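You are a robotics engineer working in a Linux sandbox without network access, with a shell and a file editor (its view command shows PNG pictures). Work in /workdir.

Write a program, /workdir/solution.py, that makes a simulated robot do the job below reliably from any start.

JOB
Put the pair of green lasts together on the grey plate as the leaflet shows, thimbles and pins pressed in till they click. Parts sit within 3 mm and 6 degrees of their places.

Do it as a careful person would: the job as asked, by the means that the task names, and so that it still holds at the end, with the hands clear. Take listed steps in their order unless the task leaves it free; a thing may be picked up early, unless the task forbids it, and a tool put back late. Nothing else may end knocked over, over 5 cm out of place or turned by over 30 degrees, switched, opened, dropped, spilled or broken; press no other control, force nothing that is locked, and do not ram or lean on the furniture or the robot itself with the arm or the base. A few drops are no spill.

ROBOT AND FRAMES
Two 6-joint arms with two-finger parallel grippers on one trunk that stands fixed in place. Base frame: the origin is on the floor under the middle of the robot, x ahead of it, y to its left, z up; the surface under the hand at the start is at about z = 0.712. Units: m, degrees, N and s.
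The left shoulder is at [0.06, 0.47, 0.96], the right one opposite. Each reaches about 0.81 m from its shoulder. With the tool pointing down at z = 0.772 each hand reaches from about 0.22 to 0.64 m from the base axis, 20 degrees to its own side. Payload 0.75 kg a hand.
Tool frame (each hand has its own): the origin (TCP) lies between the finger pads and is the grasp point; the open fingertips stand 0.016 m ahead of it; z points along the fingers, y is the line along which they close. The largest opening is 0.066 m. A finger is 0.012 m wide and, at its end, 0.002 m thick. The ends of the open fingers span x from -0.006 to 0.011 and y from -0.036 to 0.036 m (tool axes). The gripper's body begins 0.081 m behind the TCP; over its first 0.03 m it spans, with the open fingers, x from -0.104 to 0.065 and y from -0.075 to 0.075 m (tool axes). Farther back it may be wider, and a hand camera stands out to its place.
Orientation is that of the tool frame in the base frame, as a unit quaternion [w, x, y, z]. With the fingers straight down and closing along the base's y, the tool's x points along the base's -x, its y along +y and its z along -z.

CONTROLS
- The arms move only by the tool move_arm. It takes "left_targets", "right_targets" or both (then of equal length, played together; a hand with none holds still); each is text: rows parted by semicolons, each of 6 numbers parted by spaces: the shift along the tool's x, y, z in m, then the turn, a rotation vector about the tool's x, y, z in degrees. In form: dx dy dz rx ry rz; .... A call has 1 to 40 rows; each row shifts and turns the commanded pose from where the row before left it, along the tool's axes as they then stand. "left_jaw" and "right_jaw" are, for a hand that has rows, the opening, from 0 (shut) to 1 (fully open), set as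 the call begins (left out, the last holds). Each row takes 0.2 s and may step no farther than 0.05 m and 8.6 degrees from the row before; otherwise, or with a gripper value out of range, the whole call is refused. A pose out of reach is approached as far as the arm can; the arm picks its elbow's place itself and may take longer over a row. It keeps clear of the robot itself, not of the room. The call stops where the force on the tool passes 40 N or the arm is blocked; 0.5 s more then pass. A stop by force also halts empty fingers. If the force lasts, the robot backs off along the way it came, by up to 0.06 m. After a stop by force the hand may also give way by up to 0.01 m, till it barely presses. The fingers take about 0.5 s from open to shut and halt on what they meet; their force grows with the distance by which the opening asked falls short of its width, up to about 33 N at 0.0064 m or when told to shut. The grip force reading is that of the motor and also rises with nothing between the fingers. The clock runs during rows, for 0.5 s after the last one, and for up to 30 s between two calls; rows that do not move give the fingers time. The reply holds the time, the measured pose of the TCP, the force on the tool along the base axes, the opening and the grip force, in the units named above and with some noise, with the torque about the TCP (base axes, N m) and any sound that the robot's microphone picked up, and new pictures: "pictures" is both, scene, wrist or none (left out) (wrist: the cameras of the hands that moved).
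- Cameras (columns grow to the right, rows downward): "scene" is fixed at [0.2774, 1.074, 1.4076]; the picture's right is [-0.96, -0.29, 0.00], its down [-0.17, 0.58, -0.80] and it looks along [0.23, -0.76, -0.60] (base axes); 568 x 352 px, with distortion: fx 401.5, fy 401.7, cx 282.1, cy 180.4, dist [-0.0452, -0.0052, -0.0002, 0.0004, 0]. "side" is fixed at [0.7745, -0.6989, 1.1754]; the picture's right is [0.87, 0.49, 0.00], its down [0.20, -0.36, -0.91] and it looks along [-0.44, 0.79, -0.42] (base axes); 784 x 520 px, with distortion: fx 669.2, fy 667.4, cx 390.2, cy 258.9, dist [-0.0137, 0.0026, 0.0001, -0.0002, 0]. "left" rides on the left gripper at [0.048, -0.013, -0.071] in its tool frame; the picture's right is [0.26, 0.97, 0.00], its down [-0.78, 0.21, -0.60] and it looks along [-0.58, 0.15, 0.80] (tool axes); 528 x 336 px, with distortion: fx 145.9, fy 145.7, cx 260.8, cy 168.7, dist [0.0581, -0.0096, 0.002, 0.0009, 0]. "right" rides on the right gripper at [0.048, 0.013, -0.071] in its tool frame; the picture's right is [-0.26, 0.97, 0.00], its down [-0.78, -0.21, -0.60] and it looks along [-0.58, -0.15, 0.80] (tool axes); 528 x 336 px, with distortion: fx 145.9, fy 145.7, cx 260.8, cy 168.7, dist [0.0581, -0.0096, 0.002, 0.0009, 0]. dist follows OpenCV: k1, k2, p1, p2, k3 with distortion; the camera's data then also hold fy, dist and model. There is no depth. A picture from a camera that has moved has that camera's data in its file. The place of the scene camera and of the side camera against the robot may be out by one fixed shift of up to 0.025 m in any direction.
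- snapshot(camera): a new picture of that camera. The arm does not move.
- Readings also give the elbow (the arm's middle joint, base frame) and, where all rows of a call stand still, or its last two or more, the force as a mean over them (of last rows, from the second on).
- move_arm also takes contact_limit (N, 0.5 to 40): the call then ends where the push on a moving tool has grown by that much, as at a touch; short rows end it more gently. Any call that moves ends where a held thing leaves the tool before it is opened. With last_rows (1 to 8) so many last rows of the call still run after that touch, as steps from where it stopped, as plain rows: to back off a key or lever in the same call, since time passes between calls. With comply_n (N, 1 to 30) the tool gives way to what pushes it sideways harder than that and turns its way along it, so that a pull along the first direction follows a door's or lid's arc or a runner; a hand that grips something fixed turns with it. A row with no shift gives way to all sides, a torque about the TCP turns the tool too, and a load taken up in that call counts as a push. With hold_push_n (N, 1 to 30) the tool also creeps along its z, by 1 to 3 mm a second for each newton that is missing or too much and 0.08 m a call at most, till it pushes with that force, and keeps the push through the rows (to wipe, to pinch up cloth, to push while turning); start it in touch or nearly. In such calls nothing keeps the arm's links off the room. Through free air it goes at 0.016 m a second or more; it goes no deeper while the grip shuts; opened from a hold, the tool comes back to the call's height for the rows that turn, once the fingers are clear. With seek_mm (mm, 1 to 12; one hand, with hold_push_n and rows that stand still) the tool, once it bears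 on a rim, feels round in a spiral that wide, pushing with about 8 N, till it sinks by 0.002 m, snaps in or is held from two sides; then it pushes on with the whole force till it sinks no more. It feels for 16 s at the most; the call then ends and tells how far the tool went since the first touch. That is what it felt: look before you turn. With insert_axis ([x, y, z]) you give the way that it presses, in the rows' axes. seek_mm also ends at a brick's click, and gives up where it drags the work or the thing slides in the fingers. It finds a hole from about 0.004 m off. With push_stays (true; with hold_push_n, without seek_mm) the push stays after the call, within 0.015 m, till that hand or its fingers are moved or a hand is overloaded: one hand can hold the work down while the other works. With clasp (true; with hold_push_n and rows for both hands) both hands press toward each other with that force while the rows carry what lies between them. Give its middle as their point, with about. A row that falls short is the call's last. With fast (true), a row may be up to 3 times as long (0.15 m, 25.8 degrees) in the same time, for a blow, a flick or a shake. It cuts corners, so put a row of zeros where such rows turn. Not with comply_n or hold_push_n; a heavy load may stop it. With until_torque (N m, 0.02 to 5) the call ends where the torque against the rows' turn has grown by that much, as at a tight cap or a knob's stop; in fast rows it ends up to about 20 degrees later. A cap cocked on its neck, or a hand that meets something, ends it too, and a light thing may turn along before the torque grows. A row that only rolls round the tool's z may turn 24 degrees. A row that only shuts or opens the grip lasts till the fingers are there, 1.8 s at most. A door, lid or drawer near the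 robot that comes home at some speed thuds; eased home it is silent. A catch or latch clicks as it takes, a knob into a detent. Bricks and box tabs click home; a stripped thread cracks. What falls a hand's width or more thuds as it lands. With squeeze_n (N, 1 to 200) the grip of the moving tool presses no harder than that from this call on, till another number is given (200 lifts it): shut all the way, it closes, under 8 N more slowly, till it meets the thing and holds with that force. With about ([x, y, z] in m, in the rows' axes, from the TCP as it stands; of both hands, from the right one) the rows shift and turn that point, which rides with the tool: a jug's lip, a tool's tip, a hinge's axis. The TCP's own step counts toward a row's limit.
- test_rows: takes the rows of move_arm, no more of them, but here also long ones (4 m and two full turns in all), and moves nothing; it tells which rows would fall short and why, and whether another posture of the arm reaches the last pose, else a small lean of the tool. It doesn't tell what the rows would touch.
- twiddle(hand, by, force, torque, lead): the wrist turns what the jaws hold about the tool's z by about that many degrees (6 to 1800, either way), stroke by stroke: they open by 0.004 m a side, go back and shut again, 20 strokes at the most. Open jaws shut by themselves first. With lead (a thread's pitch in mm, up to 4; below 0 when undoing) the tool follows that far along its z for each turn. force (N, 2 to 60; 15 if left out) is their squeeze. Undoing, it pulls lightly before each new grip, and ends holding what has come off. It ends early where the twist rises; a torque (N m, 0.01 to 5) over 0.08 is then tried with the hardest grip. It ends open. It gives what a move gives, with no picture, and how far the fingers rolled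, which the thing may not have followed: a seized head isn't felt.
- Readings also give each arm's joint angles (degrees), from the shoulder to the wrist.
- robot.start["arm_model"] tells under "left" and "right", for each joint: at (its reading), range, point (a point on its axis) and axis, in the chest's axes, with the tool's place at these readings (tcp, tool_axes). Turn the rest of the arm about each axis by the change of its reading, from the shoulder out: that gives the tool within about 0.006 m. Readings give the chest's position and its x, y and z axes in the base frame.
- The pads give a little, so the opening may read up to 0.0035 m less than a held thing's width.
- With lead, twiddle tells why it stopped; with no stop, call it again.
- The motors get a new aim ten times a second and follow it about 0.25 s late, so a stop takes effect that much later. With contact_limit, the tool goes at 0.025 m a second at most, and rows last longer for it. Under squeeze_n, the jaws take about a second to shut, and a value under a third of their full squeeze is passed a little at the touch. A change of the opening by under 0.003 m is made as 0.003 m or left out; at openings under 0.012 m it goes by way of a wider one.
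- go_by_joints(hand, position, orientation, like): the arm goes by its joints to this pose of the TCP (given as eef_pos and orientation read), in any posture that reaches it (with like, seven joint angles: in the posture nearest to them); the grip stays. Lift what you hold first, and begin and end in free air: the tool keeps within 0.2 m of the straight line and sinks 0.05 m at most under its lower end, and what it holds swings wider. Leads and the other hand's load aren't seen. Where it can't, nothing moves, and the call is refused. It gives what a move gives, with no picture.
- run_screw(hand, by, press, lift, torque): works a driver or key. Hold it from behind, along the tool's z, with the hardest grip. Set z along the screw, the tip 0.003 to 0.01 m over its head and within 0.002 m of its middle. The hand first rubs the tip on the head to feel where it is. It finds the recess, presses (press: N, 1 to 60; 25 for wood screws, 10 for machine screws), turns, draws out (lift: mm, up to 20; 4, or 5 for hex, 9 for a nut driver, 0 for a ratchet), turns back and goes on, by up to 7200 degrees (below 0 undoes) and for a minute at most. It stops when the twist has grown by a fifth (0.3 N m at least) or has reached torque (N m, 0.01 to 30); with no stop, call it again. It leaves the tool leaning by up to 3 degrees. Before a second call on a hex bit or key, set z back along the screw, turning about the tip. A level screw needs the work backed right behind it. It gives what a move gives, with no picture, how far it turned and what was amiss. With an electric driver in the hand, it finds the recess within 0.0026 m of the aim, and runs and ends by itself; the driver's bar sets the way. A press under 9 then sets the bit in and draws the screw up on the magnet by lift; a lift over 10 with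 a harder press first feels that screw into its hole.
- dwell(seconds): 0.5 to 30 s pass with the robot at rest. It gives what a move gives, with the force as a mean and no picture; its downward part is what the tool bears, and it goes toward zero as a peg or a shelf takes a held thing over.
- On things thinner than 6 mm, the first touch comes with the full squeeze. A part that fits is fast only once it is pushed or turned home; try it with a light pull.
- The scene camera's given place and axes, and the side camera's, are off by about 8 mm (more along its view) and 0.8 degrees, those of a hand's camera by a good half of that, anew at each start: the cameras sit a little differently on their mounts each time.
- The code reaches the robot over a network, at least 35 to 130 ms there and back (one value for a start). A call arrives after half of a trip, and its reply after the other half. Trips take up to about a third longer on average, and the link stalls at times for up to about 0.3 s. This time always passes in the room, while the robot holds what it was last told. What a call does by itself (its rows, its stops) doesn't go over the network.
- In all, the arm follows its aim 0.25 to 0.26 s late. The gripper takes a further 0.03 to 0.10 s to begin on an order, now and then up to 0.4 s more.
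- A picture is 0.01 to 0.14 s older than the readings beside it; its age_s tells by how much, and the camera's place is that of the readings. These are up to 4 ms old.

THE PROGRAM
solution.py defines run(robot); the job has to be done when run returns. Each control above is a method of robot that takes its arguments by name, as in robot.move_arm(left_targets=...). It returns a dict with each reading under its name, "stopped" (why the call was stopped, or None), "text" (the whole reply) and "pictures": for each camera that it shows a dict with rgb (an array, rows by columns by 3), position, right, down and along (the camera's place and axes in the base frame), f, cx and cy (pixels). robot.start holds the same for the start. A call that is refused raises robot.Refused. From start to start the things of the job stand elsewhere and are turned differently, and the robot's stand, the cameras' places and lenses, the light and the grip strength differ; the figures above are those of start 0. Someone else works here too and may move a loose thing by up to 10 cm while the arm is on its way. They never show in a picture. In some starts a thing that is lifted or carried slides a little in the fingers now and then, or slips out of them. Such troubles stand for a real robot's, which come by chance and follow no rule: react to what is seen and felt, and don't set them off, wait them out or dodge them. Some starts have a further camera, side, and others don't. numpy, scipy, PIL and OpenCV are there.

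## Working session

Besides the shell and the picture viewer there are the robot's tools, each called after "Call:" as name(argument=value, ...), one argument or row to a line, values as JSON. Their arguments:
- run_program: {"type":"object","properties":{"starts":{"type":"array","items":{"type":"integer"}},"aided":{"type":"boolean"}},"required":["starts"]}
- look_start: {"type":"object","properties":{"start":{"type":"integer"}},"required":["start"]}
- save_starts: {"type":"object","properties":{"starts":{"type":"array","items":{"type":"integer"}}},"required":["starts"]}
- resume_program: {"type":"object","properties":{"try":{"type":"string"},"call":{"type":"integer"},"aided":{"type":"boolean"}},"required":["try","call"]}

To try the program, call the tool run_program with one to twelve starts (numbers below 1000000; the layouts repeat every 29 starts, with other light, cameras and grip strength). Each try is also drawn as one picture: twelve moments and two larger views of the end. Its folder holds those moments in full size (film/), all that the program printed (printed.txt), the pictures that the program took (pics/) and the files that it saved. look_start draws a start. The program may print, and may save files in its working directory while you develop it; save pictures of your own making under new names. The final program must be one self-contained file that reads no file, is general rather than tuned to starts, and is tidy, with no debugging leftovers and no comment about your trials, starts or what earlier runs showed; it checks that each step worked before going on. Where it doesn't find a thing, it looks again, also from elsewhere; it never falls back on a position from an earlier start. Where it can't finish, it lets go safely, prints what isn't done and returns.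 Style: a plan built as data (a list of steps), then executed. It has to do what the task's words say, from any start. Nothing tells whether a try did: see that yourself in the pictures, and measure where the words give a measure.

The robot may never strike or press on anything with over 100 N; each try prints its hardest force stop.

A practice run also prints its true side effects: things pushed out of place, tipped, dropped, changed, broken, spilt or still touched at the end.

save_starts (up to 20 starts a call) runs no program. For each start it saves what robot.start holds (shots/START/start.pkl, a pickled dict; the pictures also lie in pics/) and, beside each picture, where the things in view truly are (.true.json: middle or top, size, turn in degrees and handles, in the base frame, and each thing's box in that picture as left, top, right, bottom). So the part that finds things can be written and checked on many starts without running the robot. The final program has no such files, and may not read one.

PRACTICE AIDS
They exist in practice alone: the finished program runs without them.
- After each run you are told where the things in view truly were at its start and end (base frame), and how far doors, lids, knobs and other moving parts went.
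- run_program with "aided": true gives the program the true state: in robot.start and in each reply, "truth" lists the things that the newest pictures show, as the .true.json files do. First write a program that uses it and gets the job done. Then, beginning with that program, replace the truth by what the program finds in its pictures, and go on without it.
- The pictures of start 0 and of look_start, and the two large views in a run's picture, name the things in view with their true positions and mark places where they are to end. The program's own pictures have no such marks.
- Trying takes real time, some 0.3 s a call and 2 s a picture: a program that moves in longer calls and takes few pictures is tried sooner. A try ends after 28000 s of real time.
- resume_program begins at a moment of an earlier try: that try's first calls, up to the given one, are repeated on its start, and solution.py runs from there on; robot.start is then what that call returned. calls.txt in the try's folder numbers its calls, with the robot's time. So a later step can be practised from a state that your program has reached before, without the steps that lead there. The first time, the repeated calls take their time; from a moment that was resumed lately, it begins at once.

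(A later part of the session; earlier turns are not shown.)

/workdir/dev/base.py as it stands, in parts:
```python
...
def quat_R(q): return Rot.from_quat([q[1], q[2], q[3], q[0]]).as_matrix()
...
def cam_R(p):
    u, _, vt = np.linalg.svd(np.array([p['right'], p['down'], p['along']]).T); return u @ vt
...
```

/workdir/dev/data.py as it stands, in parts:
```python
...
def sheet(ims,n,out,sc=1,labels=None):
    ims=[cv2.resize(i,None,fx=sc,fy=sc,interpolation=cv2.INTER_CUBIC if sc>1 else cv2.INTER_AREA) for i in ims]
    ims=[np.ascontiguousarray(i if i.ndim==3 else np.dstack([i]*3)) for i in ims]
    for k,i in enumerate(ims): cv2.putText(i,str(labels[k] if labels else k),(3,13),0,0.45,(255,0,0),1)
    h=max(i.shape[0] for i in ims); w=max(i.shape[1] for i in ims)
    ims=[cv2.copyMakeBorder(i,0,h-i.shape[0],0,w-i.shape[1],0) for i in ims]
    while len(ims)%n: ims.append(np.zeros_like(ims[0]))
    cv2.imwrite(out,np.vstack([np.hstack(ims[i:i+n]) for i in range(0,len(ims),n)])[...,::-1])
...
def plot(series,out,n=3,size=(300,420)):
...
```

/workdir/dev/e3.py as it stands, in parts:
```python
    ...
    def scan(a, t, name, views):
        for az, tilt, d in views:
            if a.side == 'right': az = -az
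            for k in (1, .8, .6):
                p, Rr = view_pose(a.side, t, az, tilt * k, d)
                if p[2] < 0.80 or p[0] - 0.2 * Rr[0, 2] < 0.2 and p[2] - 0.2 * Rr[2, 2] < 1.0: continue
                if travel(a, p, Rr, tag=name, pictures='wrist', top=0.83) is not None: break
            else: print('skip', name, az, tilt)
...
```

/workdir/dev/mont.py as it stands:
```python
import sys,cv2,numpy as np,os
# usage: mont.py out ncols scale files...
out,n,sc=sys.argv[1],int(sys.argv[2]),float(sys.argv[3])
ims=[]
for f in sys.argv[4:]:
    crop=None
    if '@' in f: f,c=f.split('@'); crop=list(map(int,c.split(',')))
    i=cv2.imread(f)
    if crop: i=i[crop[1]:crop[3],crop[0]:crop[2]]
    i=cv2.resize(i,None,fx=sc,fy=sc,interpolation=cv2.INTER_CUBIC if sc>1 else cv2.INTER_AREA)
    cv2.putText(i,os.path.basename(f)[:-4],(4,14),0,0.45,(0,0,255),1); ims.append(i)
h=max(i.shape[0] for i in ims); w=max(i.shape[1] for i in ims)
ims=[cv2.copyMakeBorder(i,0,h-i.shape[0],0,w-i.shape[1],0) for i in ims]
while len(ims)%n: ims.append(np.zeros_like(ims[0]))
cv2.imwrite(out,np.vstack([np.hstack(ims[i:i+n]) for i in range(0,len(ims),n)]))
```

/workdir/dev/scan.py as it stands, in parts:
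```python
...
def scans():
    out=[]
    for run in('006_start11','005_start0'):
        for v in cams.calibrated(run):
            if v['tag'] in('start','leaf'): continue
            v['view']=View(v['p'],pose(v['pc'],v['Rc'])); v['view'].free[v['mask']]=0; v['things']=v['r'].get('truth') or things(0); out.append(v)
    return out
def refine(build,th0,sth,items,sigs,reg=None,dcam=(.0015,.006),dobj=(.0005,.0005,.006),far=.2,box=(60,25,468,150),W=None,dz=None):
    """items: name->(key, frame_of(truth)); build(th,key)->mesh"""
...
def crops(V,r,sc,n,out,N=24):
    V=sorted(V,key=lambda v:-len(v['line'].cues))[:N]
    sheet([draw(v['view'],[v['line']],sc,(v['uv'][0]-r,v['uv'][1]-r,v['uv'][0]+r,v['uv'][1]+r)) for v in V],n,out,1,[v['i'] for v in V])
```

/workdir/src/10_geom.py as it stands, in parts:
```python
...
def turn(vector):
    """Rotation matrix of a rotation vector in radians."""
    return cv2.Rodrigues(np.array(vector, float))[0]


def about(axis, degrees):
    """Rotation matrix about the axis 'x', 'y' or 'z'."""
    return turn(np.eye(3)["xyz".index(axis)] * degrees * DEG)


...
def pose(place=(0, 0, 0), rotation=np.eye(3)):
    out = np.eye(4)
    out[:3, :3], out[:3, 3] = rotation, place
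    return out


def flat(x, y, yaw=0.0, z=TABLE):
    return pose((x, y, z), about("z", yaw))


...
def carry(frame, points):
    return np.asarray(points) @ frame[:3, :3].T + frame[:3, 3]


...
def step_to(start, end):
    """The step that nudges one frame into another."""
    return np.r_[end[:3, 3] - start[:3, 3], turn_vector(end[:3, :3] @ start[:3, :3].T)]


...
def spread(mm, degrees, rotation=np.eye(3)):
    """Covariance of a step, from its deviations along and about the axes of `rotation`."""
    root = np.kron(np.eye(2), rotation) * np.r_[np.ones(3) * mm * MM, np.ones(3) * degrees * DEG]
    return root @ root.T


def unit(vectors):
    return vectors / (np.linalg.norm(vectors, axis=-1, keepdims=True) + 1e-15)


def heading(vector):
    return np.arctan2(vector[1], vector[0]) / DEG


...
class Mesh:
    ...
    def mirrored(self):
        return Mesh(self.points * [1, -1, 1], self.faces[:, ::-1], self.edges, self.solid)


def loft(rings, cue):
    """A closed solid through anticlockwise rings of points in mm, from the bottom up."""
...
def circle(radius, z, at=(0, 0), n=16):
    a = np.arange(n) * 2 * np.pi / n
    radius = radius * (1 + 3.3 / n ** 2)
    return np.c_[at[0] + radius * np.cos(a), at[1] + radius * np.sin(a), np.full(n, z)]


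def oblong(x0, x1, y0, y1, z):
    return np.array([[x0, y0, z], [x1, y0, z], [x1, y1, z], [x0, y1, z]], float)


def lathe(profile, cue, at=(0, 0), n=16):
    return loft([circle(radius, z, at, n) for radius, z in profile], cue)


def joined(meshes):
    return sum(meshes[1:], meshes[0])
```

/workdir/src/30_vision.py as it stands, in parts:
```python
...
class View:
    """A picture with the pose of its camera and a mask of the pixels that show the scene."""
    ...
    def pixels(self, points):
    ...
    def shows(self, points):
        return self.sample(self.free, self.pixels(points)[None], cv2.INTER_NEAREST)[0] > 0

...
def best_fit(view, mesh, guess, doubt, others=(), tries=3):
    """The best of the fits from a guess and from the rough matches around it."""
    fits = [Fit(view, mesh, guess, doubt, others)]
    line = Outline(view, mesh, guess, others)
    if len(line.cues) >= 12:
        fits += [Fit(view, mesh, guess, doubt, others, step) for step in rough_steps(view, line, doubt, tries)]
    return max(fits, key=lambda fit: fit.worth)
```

View /workdir/tmp/c.png

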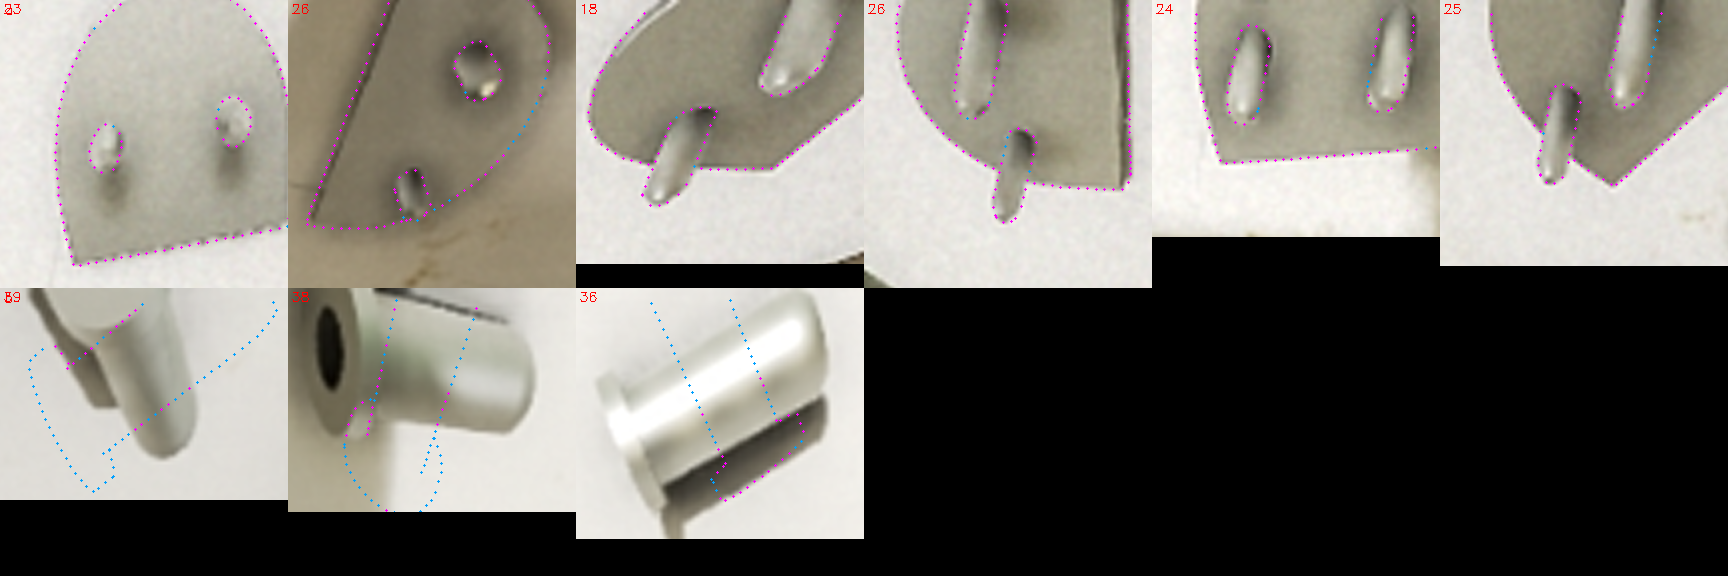

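```bash
cd /workdir; cat > tmp/small.py <<'E'
exec(open('/workdir/dev/scan.py').read())
W=scans(); fb=lambda t:flat(*t['centre'][:2],t['yaw'])
def thimble(th,key):
    r,rt,zt,fr,fh,hr=th
    return lathe([(rt,-16),(r,-16+zt),(r,16-fh),(fr,16-fh),(fr,16)],'any')+rim(circle(hr,16),'dark')
for sg in(-86,86):
  ft=lambda t:pose(t['centre'][:2]+[TABLE+.0069],about('z',t['yaw'])@about('x',sg))
  th,s,V=refine(thimble,[5.8,4,3,8,2,3.5],[1,1,1,.3,1,1],{'steel thimble':(0,ft)},(3,2,2,1.5,1.5,1,1,1,.8,.8,.7,.7),W=W,far=.2,box=(30,8,498,190),dobj=(.0005,.0005,.01))
  print(th,s); crops(V,36,4,6,f'tmp/a{sg}.png',6)
def pin(th,key):
    r,hr,hh,c,top=th
    return lathe([(r,22.5),(r,top-hh),(hr,top-hh),(hr,top-c),(hr-c,top)],'brass')
th,s,V=refine(pin,[3,6.5,16,1,63],[1,1,3,1,.3],{'brass pin':(0,fb)},(3,2,2,1.5,1.5,1,1,1,.8,.8,.7,.7),W=W,far=.16,box=(30,8,498,190),dobj=(.0005,.0005,.0001))
print(th,s); crops(V,36,4,6,f'tmp/b.png',12)
def tie(th,key):
    l,w,z0,z1,c=th
    return loft([oblong(-l,l,-w,w,z0),oblong(-l,l,-w,w,z1-c),oblong(-l+c,l-c,-w+c,w-c,z1)],'red')
th,s,V=refine(tie,[54,8,22,40,1],[1,1,3,.3,1],{'pair tie':(0,fb)},(3,2,2,1.5,1.5,1,1,1,.8,.8,.7,.7),W=W,far=.17,box=(30,8,498,190))
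print(th,s); crops(V,72,3,4,f'tmp/d.png',4)
def plate(th,key):
    h,hx,hy1,hy2,t1x,t1y,t2x,t2y,r,rt,zc,lx,ly=th
    m=joined([lathe([(r,h),(r,zc),(rt,30)],'brass',a,12) for a in((hx,hy1),(hx,hy2),(t1x,t1y),(t2x,t2y))])
    return m+m.mirrored()+loft([oblong(-lx,lx,-ly,ly,z) for z in(0,h)],'any')+rim(oblong(-lx,lx,-ly,ly,h),'any')
th,s,V=refine(plate,[12.5,-69.9,25.1,61.5,72.6,18.6,69.5,56.5,3.8,2.5,26,88,90],[1]*11+[.1,.1],{'pairing plate':(0,lambda t:flat(*t['centre'][:2]))},(2,1.5,1.5,1,1,1,.8,.8,.7,.7),W=W,far=.22,box=(30,-30,498,190),dobj=(.0003,.0003,.002))
print(th,s); crops(V,110,2,4,f'tmp/e.png',4)
E
python3 tmp/small.py; python3 dev/mont.py tmp/c.png 1 1 tmp/a-86.png tmp/a86.png; python3 - <<'E'
import cv2,numpy as np
I=[cv2.imread(f'/workdir/tmp/{n}.png') for n in('a-86','a86','b','d','e')]; w=max(i.shape[1] for i in I)
cv2.imwrite('/workdir/tmp/c.png',np.vstack([cv2.copyMakeBorder(i,0,0,0,w-i.shape[1],0) for i in I]))
E
```

```text
6 sightings 3 objects
rms 0.591 w 0.646
objects [[-0.04 -0.03  1.17]
 [-0.09  0.07 -0.09]
 [ 0.44 -0.39 -0.07]]
cams [1.02 1.09 1.3  0.24 0.07 0.14]
[5.79 5.06 2.33 6.34 2.97 3.5 ] [0.04 0.25 0.56 0.08 0.11 1.  ]
6 sightings 3 objects
rms 0.637 w 0.597
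objects [[ 0.07  0.19  0.77]
 [-0.06  0.04  1.28]
 [ 0.32  0.16 -0.87]]
cams [0.84 0.68 1.44 0.11 0.16 0.34]
[5.57 3.38 2.98 6.81 0.49 5.93] [0.04 0.21 0.28 0.1  0.11 0.11]
20 sightings 4 objects
rms 0.4 w 0.782
objects [[-0.51  0.86  0.  ]
 [ 0.5   0.78 -0.  ]
 [ 0.4  -0.05  0.  ]
 [-0.37 -0.07  0.  ]]
cams [1.01 1.43 1.5  0.32 0.26 0.07]
[ 2.48  6.11 14.93  2.43 62.54] [0.03 0.03 0.21 0.23 0.21]
6 sightings 2 objects
rms 0.434 w 0.671
objects [[-0.38  0.5   0.58]
 [-0.28 -0.12 -0.52]]
cams [1.24 1.19 2.4  0.43 0.56 0.27]
[53.39  6.94 25.69 39.91 -1.01] [0.27 0.05 0.32 0.28 0.04]
35 sightings 2 objects
rms 0.377 w 0.787
objects [[-0.1   0.16  0.05]
 [-0.15  0.04 -0.01]]
cams [0.99 1.02 0.75 0.24 0.24 0.16]
[ 12.26 -69.87  25.03  61.42  72.7   18.5   70.04  56.1    3.89   2.09  25.94  88.08  90.1 ] [0.06 0.06 0.04 0.06 0.06 0.04 0.06 0.05 0.01 0.05 0.1  0.06 0.06]
```

View /workdir/tmp/c.png

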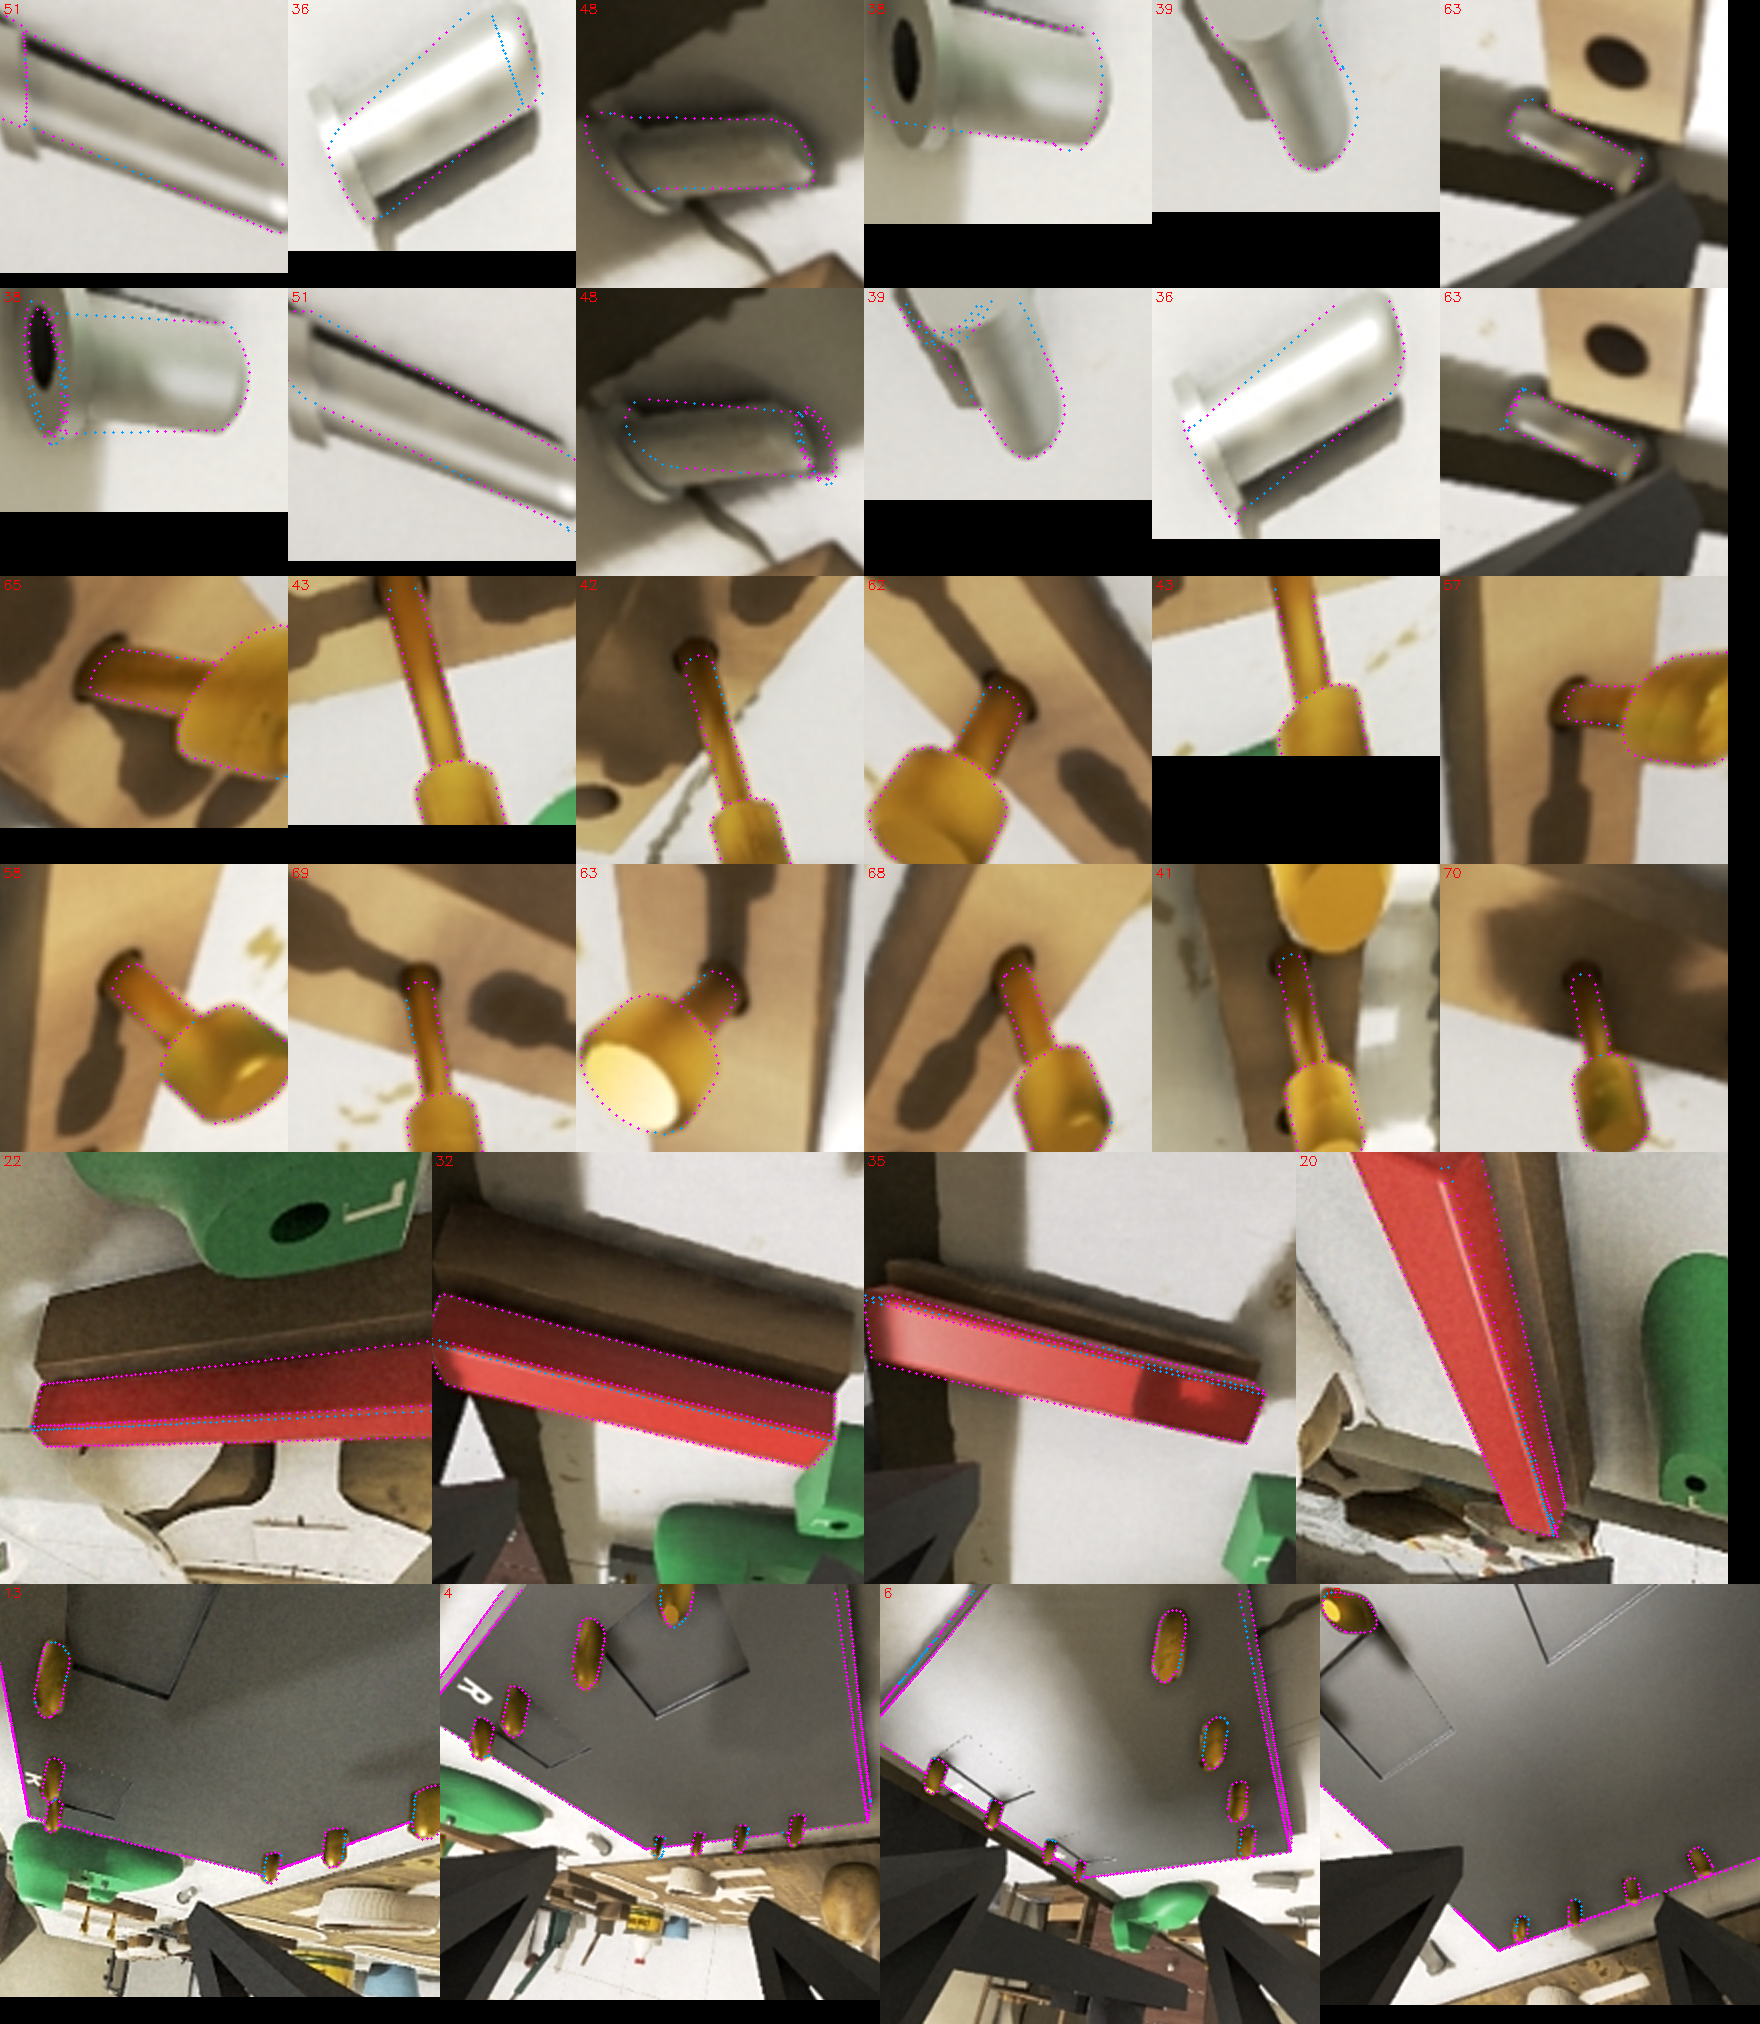

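```bash
cd /workdir; cat > tmp/small.py <<'E'
exec(open('/workdir/dev/scan.py').read())
W=scans(); fb=lambda t:flat(*t['centre'][:2],t['yaw'])
def thimble(th,key):
    r,rt,zt,fr,fh,hr=th
    return lathe([(rt,-16),(r,-16+zt),(r,16-fh),(fr,16-fh),(fr,16)],'any')+rim(circle(hr,16),'dark')
th0=[5.4,3.5,3,7.8,2,3.5]
lie=lambda t,a:pose(t['centre'][:2]+[TABLE+.0067],about('z',a)@about('y',85.3))
best={}
for v in W:
  for t in v['things']:
    if t['name']=='steel thimble' and np.linalg.norm(t['centre']-v['pc'])<.2 and v['view'].shows(np.array([t['centre']]))[0]:
      A=t['yaw']+np.r_[np.arange(70,111,5),np.arange(70,111,5)+180]
      b=best.setdefault(tuple(t['centre']),[A,0]); b[1]=b[1]+np.array([max(0,best_fit(v['view'],thimble(th0,0),lie(t,a),spread(1.2,.5),tries=1).worth) for a in A])
for k,(A,s) in best.items(): print(k,A[0]-70,A[s.argmax()],s)
ft=lambda t:lie(t,best[tuple(t['centre'])][0][best[tuple(t['centre'])][1].argmax()]) if tuple(t['centre']) in best else lie(t,0)
th,s,V=refine(thimble,th0,[1,1,1,.3,1,1],{'steel thimble':(0,ft)},(2,2,1.5,1.5,1,1,1,.8,.8,.7,.7),W=W,far=.2,box=(30,8,498,190),dobj=(.0005,.0005,.05))
print(th,s); crops(V,36,4,6,f'tmp/a.png',6)
def rack(th,key):
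    l,w,h,hx,hr=th
    return loft([oblong(-l,l,-w,w,z) for z in(0,h)],'brass')+joined([rim(circle(hr,h,(s*hx,0)),'dark') for s in(-1,1)])
th,s,V=refine(rack,[85,15,22,66,6],[.3,.3,.3,3,1],{'pin rack':(0,lambda t:flat(*t['centre'][:2],t['yaw']+90))},(3,2,2,1.5,1.5,1,1,1,.8,.8,.7,.7),W=W,far=.17,box=(30,8,498,190))
print(th,s); crops(V,72,2,6,f'tmp/b.png',6)
E
python3 tmp/small.py; python3 dev/mont.py tmp/c.png 1 1 tmp/a.png tmp/b.png
```

```text
(0.244, -0.26, 0.719) 155.0 255.0 [0.73 0.77 0.92 1.05 1.07 1.24 1.26 1.2  1.11 0.74 0.84 0.93 0.92 0.9  0.97 0.98 1.01 0.93]
(0.425, -0.125, 0.719) -114.0 -19.0 [0.47 0.48 0.54 0.6  0.65 0.71 0.7  0.64 0.52 0.34 0.38 0.42 0.46 0.54 0.58 0.58 0.62 0.61]
(0.533, -0.179, 0.719) 14.0 274.0 [1.42 1.49 1.63 1.78 1.74 1.53 1.53 1.4  1.43 1.71 2.03 2.5  2.17 1.83 1.57 1.44 1.38 1.34]
6 sightings 3 objects
rms 0.37 w 0.763
objects [[ 0.06 -0.   -1.05]
 [-0.06  0.04  2.22]
 [ 0.11 -0.23  0.82]]
cams [1.09 0.92 0.84 0.14 0.15 0.16]
[5.62 3.78 2.5  7.65 2.97 3.42] [0.04 0.23 0.23 0.08 0.12 0.12]
7 sightings 2 objects
rms 0.305 w 0.773
objects [[-0.01  0.69 -0.01]
 [-0.13 -0.03  0.11]]
cams [1.16 1.27 1.38 0.22 0.27 0.24]
[85.52 14.59 21.68 66.62  6.55] [0.23 0.06 0.18 0.21 0.05]
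```

View /workdir/tmp/c.png

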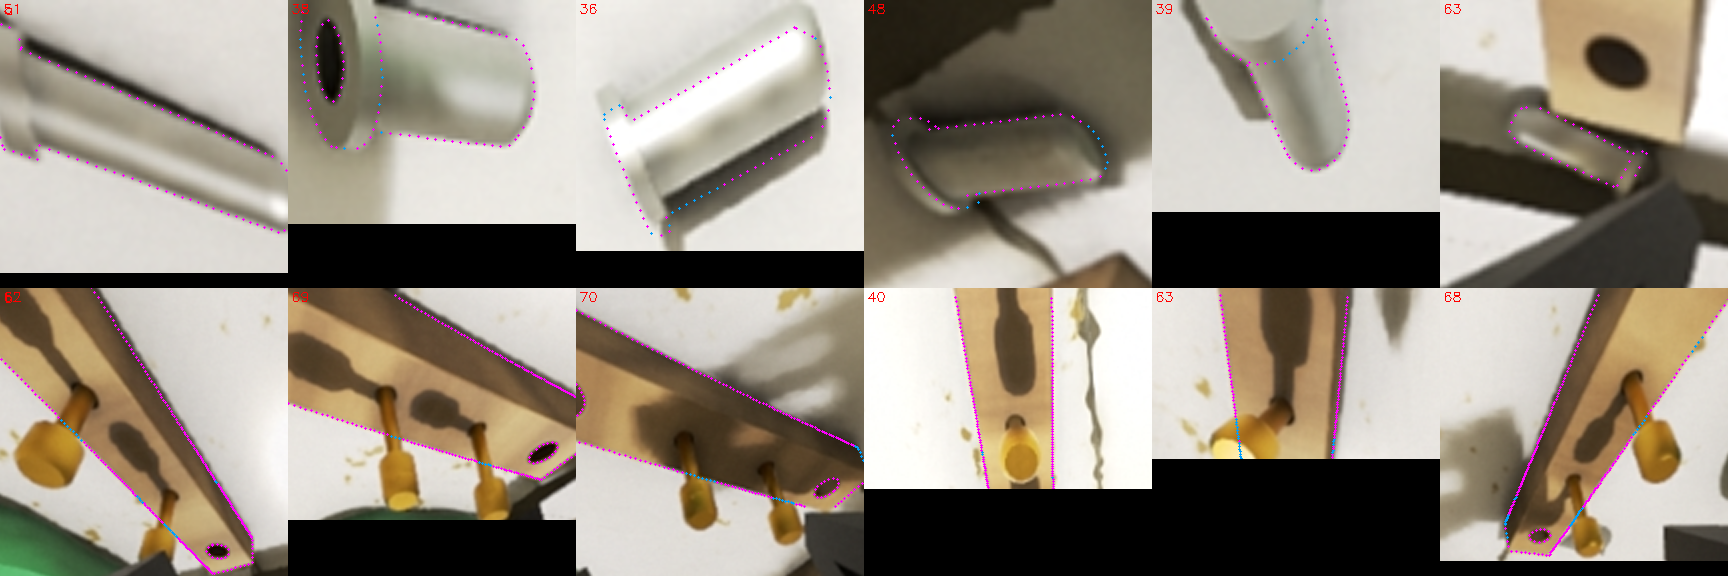

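```bash
cd /workdir; cat > tmp/t.py <<'E'
exec(open('/workdir/dev/lib.py').read())
ims=[]
for s in(0,19,1,26,12,24):
    r=pickle.load(open(f'shots/{s}/start.pkl','rb'))
    for c in('side','scene'):
        if c not in r['pictures']: continue
        p=r['pictures'][c]; v=View(p,pose(p['position'],B.cam_R(p))); im=(255*(p['rgb']/255.)**.6).astype(np.uint8).copy()
        for x,z,col in((.16,.833,(255,0,0)),(.2,.833,(0,255,0)),(.12,.833,(0,100,255))):
            P=np.c_[np.full(30,x),np.linspace(-.6,.6,30),np.full(30,z)]; P=P[(P-p['position'])@p['along']>.2]
            for u in v.pixels(P): cv2.circle(im,(int(u[0]),int(u[1])),1,col,-1)
        ims.append(cv2.resize(im,(630,int(630*im.shape[0]/im.shape[1]))))
sheet(ims[:9],3,'tmp/a.png')
ims=[]
for s in(0,1,12,19,24,3,5,7):
    r=pickle.load(open(f'shots/{s}/start.pkl','rb'))
    if 'side' not in r['pictures']: continue
    p=r['pictures']['side']; v=View(p,pose(p['position'],B.cam_R(p))); T=pose(r['right_eef_pos'],B.quat_R(r['right_orientation']))
    u=v.pixels(carry(T,[0,0,-.07])); im=cv2.resize((255*(p['rgb']/255.)**.5).astype(np.uint8),None,fx=2,fy=2)
    for q in v.pixels(carry(T,[[0,0,0],[.048,.013,-.071],[-.1015,0,-.0957],[0,.075,-.081],[0,-.075,-.081]])): cv2.circle(im,(int(q[0]*2),int(q[1]*2)),3,(255,0,0),-1)
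    ims.append(im[max(0,int(u[1]*2-200)):max(1,int(u[1]*2+200)),max(0,int(u[0]*2-230)):int(u[0]*2+230)])
sheet(ims,4,'tmp/b.png')
E
python3 tmp/t.py
```

```text
(no output)
```

View /workdir/tmp/a.png

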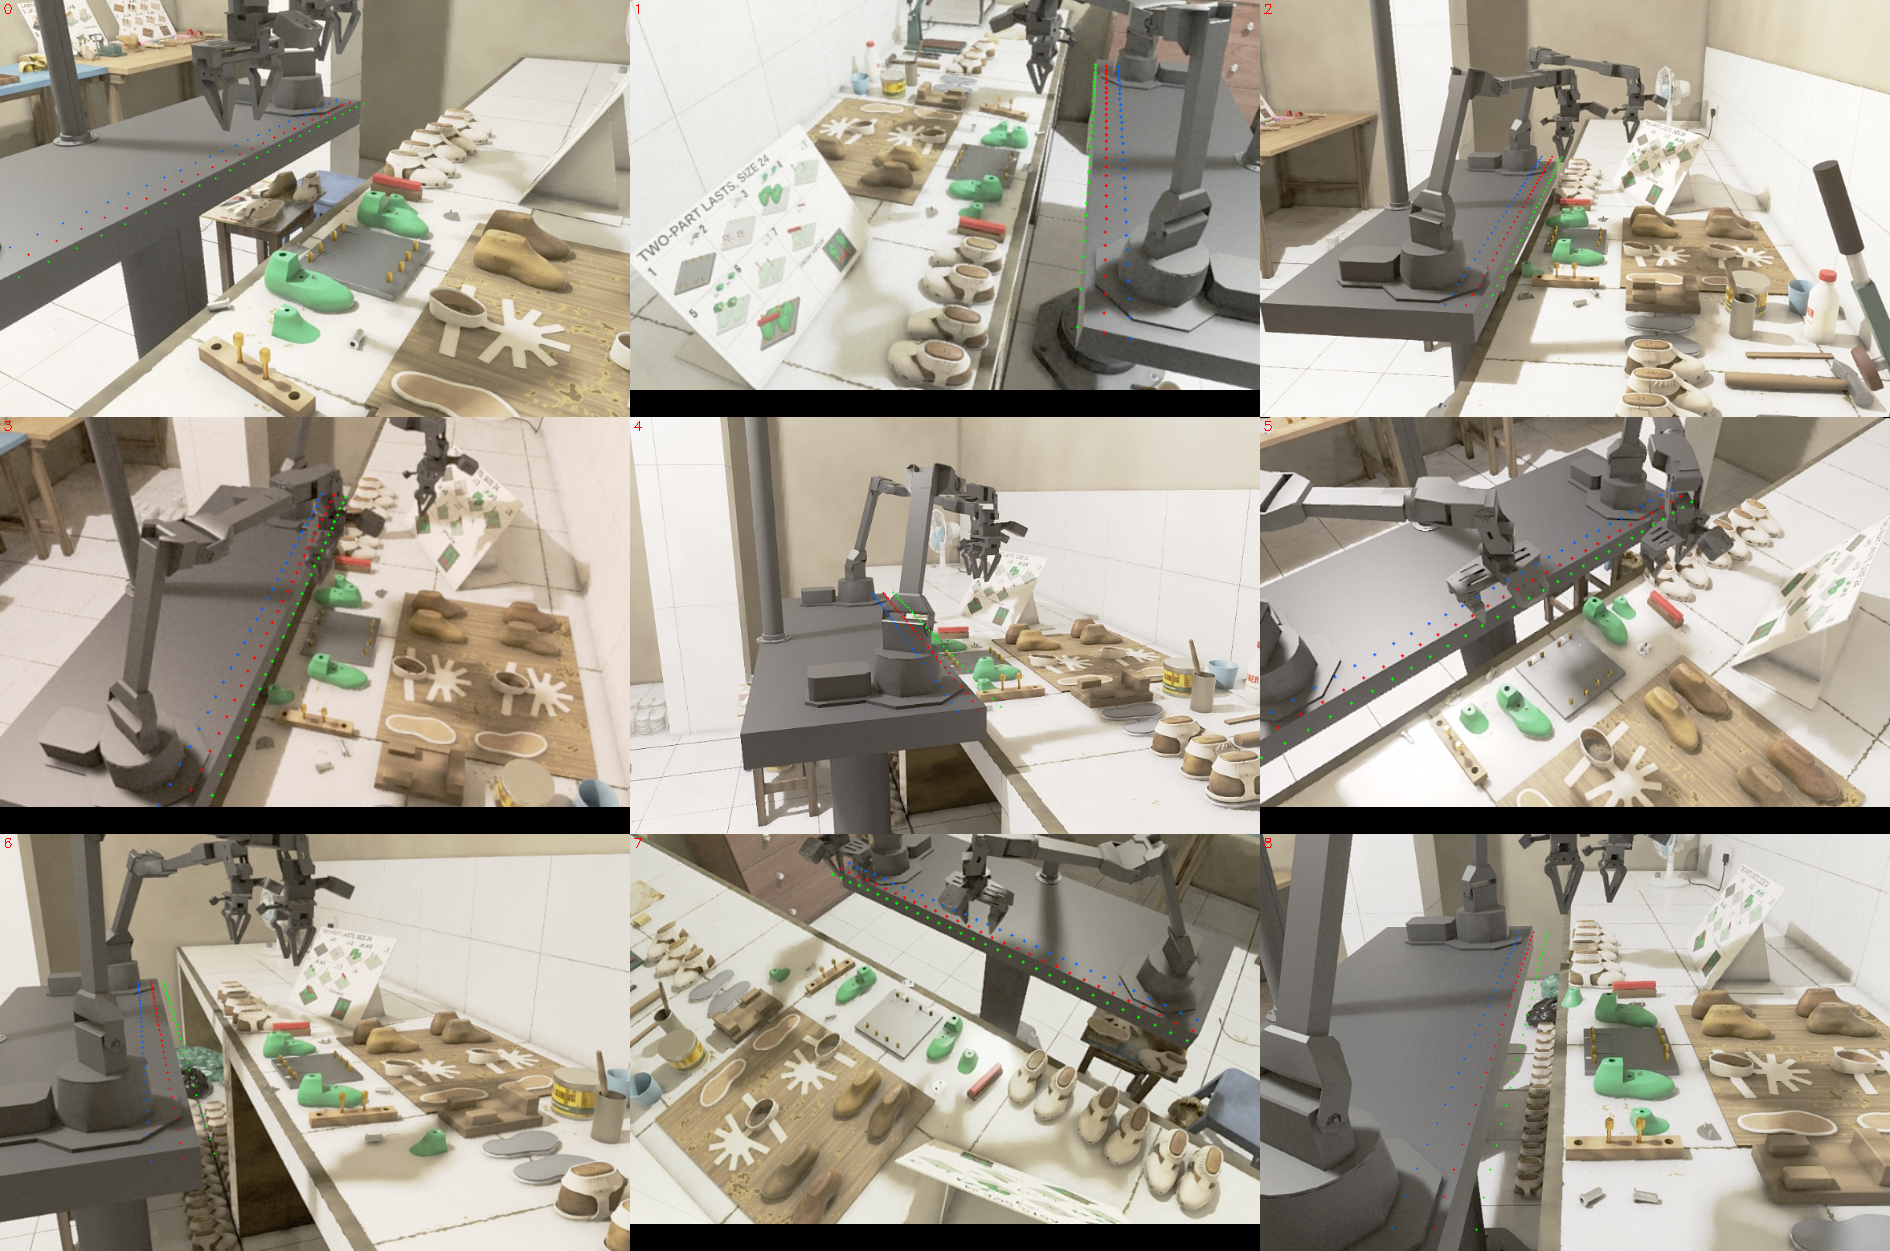

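View /workdir/tmp/b.png

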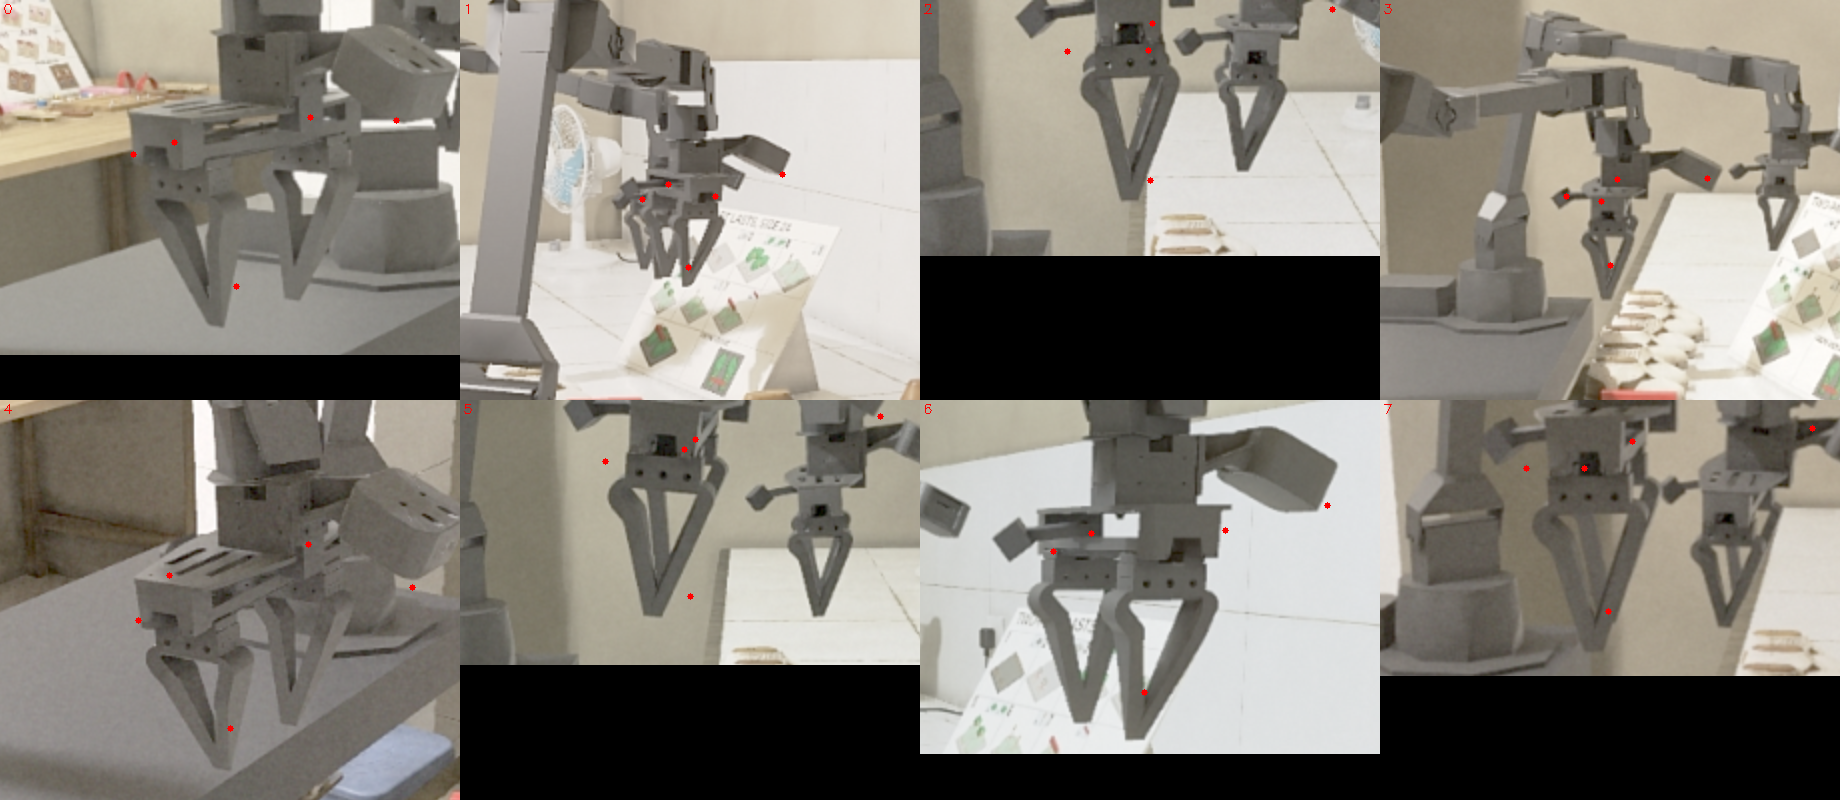

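```bash
cd /workdir; cat > src/40_arm.py <<'E'


# ---------------------------------------------------------------- arm geometry

JOINT_LOW = np.array([-175, -104, 2, -175, -105, -175])
JOINT_HIGH = np.array([175, 70, 178, 175, 126, 175])
LINKS = np.array([[0, 0, 0], [0.0595, 0, 0.3], [0, 0, 0.2], [0, 0, 0.1], [0, 0, 0], [0, 0, 0.1998]])
LINK_MASSES = np.array([0, 0.8, 0.32, 0.42, 0.1, 0.85])
LINK_CENTRES = np.array([[0, 0, 0], [0.02, 0, 0.23], [0, 0, 0.1], [0, 0, 0.05], [0, 0, 0.045], [-0.012, 0, 0.1]])


def shoulder(side):
    return np.array([0.06, 0.47 * SIGN[side], 0.96])


def chain(side, joints):
    """Tool pose, its Jacobian per degree, and the joints' gravity torques."""
    rotation, place = np.eye(3), shoulder(side)
    axes, pivots, centres = np.zeros((3, 6, 3))
    for k, axis in enumerate("zyyzyz"):
        rotation = rotation @ about(axis, joints[k])
        axes[k], pivots[k], centres[k] = rotation[:, "xyz".index(axis)], place, place + rotation @ LINK_CENTRES[k]
        place = place + rotation @ LINKS[k]
    masses = np.cumsum(LINK_MASSES[::-1])[::-1, None]
    moments = np.cumsum((LINK_MASSES[:, None] * centres)[::-1], 0)[::-1] - masses * pivots
    torques = 9.81 * (axes[:, 1] * moments[:, 0] - axes[:, 0] * moments[:, 1])
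    return pose(place, rotation), np.c_[np.cross(axes, place - pivots), axes].T * DEG, torques


def joints_for(side, tool, margin=2.0):
    """The elbow-up joint angles for a tool pose, or None if it is out of reach."""
    wrist = tool[:3, 3] - tool[:3, 2] * LINKS[5, 2] - shoulder(side)
    upper, fore, kink = np.linalg.norm(LINKS[1]), 0.3, np.arctan2(LINKS[1, 0], LINKS[1, 2])
    cosine = (wrist @ wrist - upper ** 2 - fore ** 2) / (2 * upper * fore)
    if abs(cosine) > np.cos((12 + margin) * DEG):
        return None
    bend = np.arccos(cosine)
    lift = np.arctan2(np.hypot(*wrist[:2]), wrist[2]) - np.arctan2(fore * np.sin(bend), upper + fore * cosine) - kink
    hand = (about("z", heading(wrist)) @ about("y", (lift + bend + kink) / DEG)).T @ tool[:3, :3]
    joints = np.array([heading(wrist), lift / DEG, (bend + kink) / DEG, heading(hand[:, 2]),
                       np.arccos(np.clip(hand[2, 2], -1, 1)) / DEG, heading(hand[2] * [-1, 1, 1])])
    if (joints < JOINT_LOW + margin).any() or (joints > JOINT_HIGH - margin).any() or joints[4] < 8 + margin:
        return None
    return joints


def read_joints(reply, side):
    """Joint angles in one sense for both arms, sharpened by the finer reading of the tool's pose."""
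    joints = np.delete(reply[side + "_joint angles"], 2) * np.where([1, 0, 0, 1, 0, 1], -SIGN[side], 1)
    tool, jacobian, _ = chain(side, joints)
    weights = 1 / np.r_[[0.1 * MM] * 3, [0.04 * DEG] * 3]
    misfit = step_to(tool, read_tool(reply, side)) * weights
    return joints + np.linalg.lstsq(np.r_[jacobian * weights[:, None], np.eye(6) / 0.03], np.r_[misfit, np.zeros(6)], rcond=None)[0]


def read_tool(reply, side):
    w, *vector = reply[side + "_orientation"]
    return pose(reply[side + "_eef_pos"], turn(unit(np.array(vector)) * 2 * np.arctan2(np.linalg.norm(vector), w)))


def read_camera(picture):
    left, _, right = np.linalg.svd(np.array([picture["right"], picture["down"], picture["along"]]).T)
    return pose(picture["position"], left @ right)
E
cat > tmp/t.py <<'E'
exec(open('/workdir/dev/lib.py').read())
S=[]
for run in('004_start0','005_start0','006_start11','007_start11'):
  L=pickle.load(open(f'runs/{run}/log.pkl','rb'))
  for side in('left','right'):
    prev=None; R=[]
    for tag,r in L:
        if side+'_eef_pos' not in r: continue
        q=read_joints(r,side)
        if 'cmd' in r and r['cmd'][0]==side and prev is not None:
            if r['stopped']: break
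            c=joints_for(side,pose(*r['cmd'][1:]),-8)
            if c is not None: R.append(np.r_[q-prev,c-q,chain(side,q)[2],q])
        prev=q
    if len(R)>8: S.append((run,side,np.array(R)))
ser=[]
for j in range(6):
    cur=[]
    for run,side,R in S:
        k=np.abs(R[:,j])>.2; cur.append((R[k,12+j] if j not in(0,) else R[k,j],np.clip(R[k,6+j],-2.5,2.5),0))
    ser.append((f'j{j+1}',cur))
print([(a,b,len(c)) for a,b,c in S])
plot(ser,'tmp/a.png',3,(420,620))
E
python3 tmp/t.py
```

```text
[('004_start0', 'left', 10), ('005_start0', 'left', 27), ('005_start0', 'right', 18), ('006_start11', 'left', 35), ('006_start11', 'right', 36)]
```

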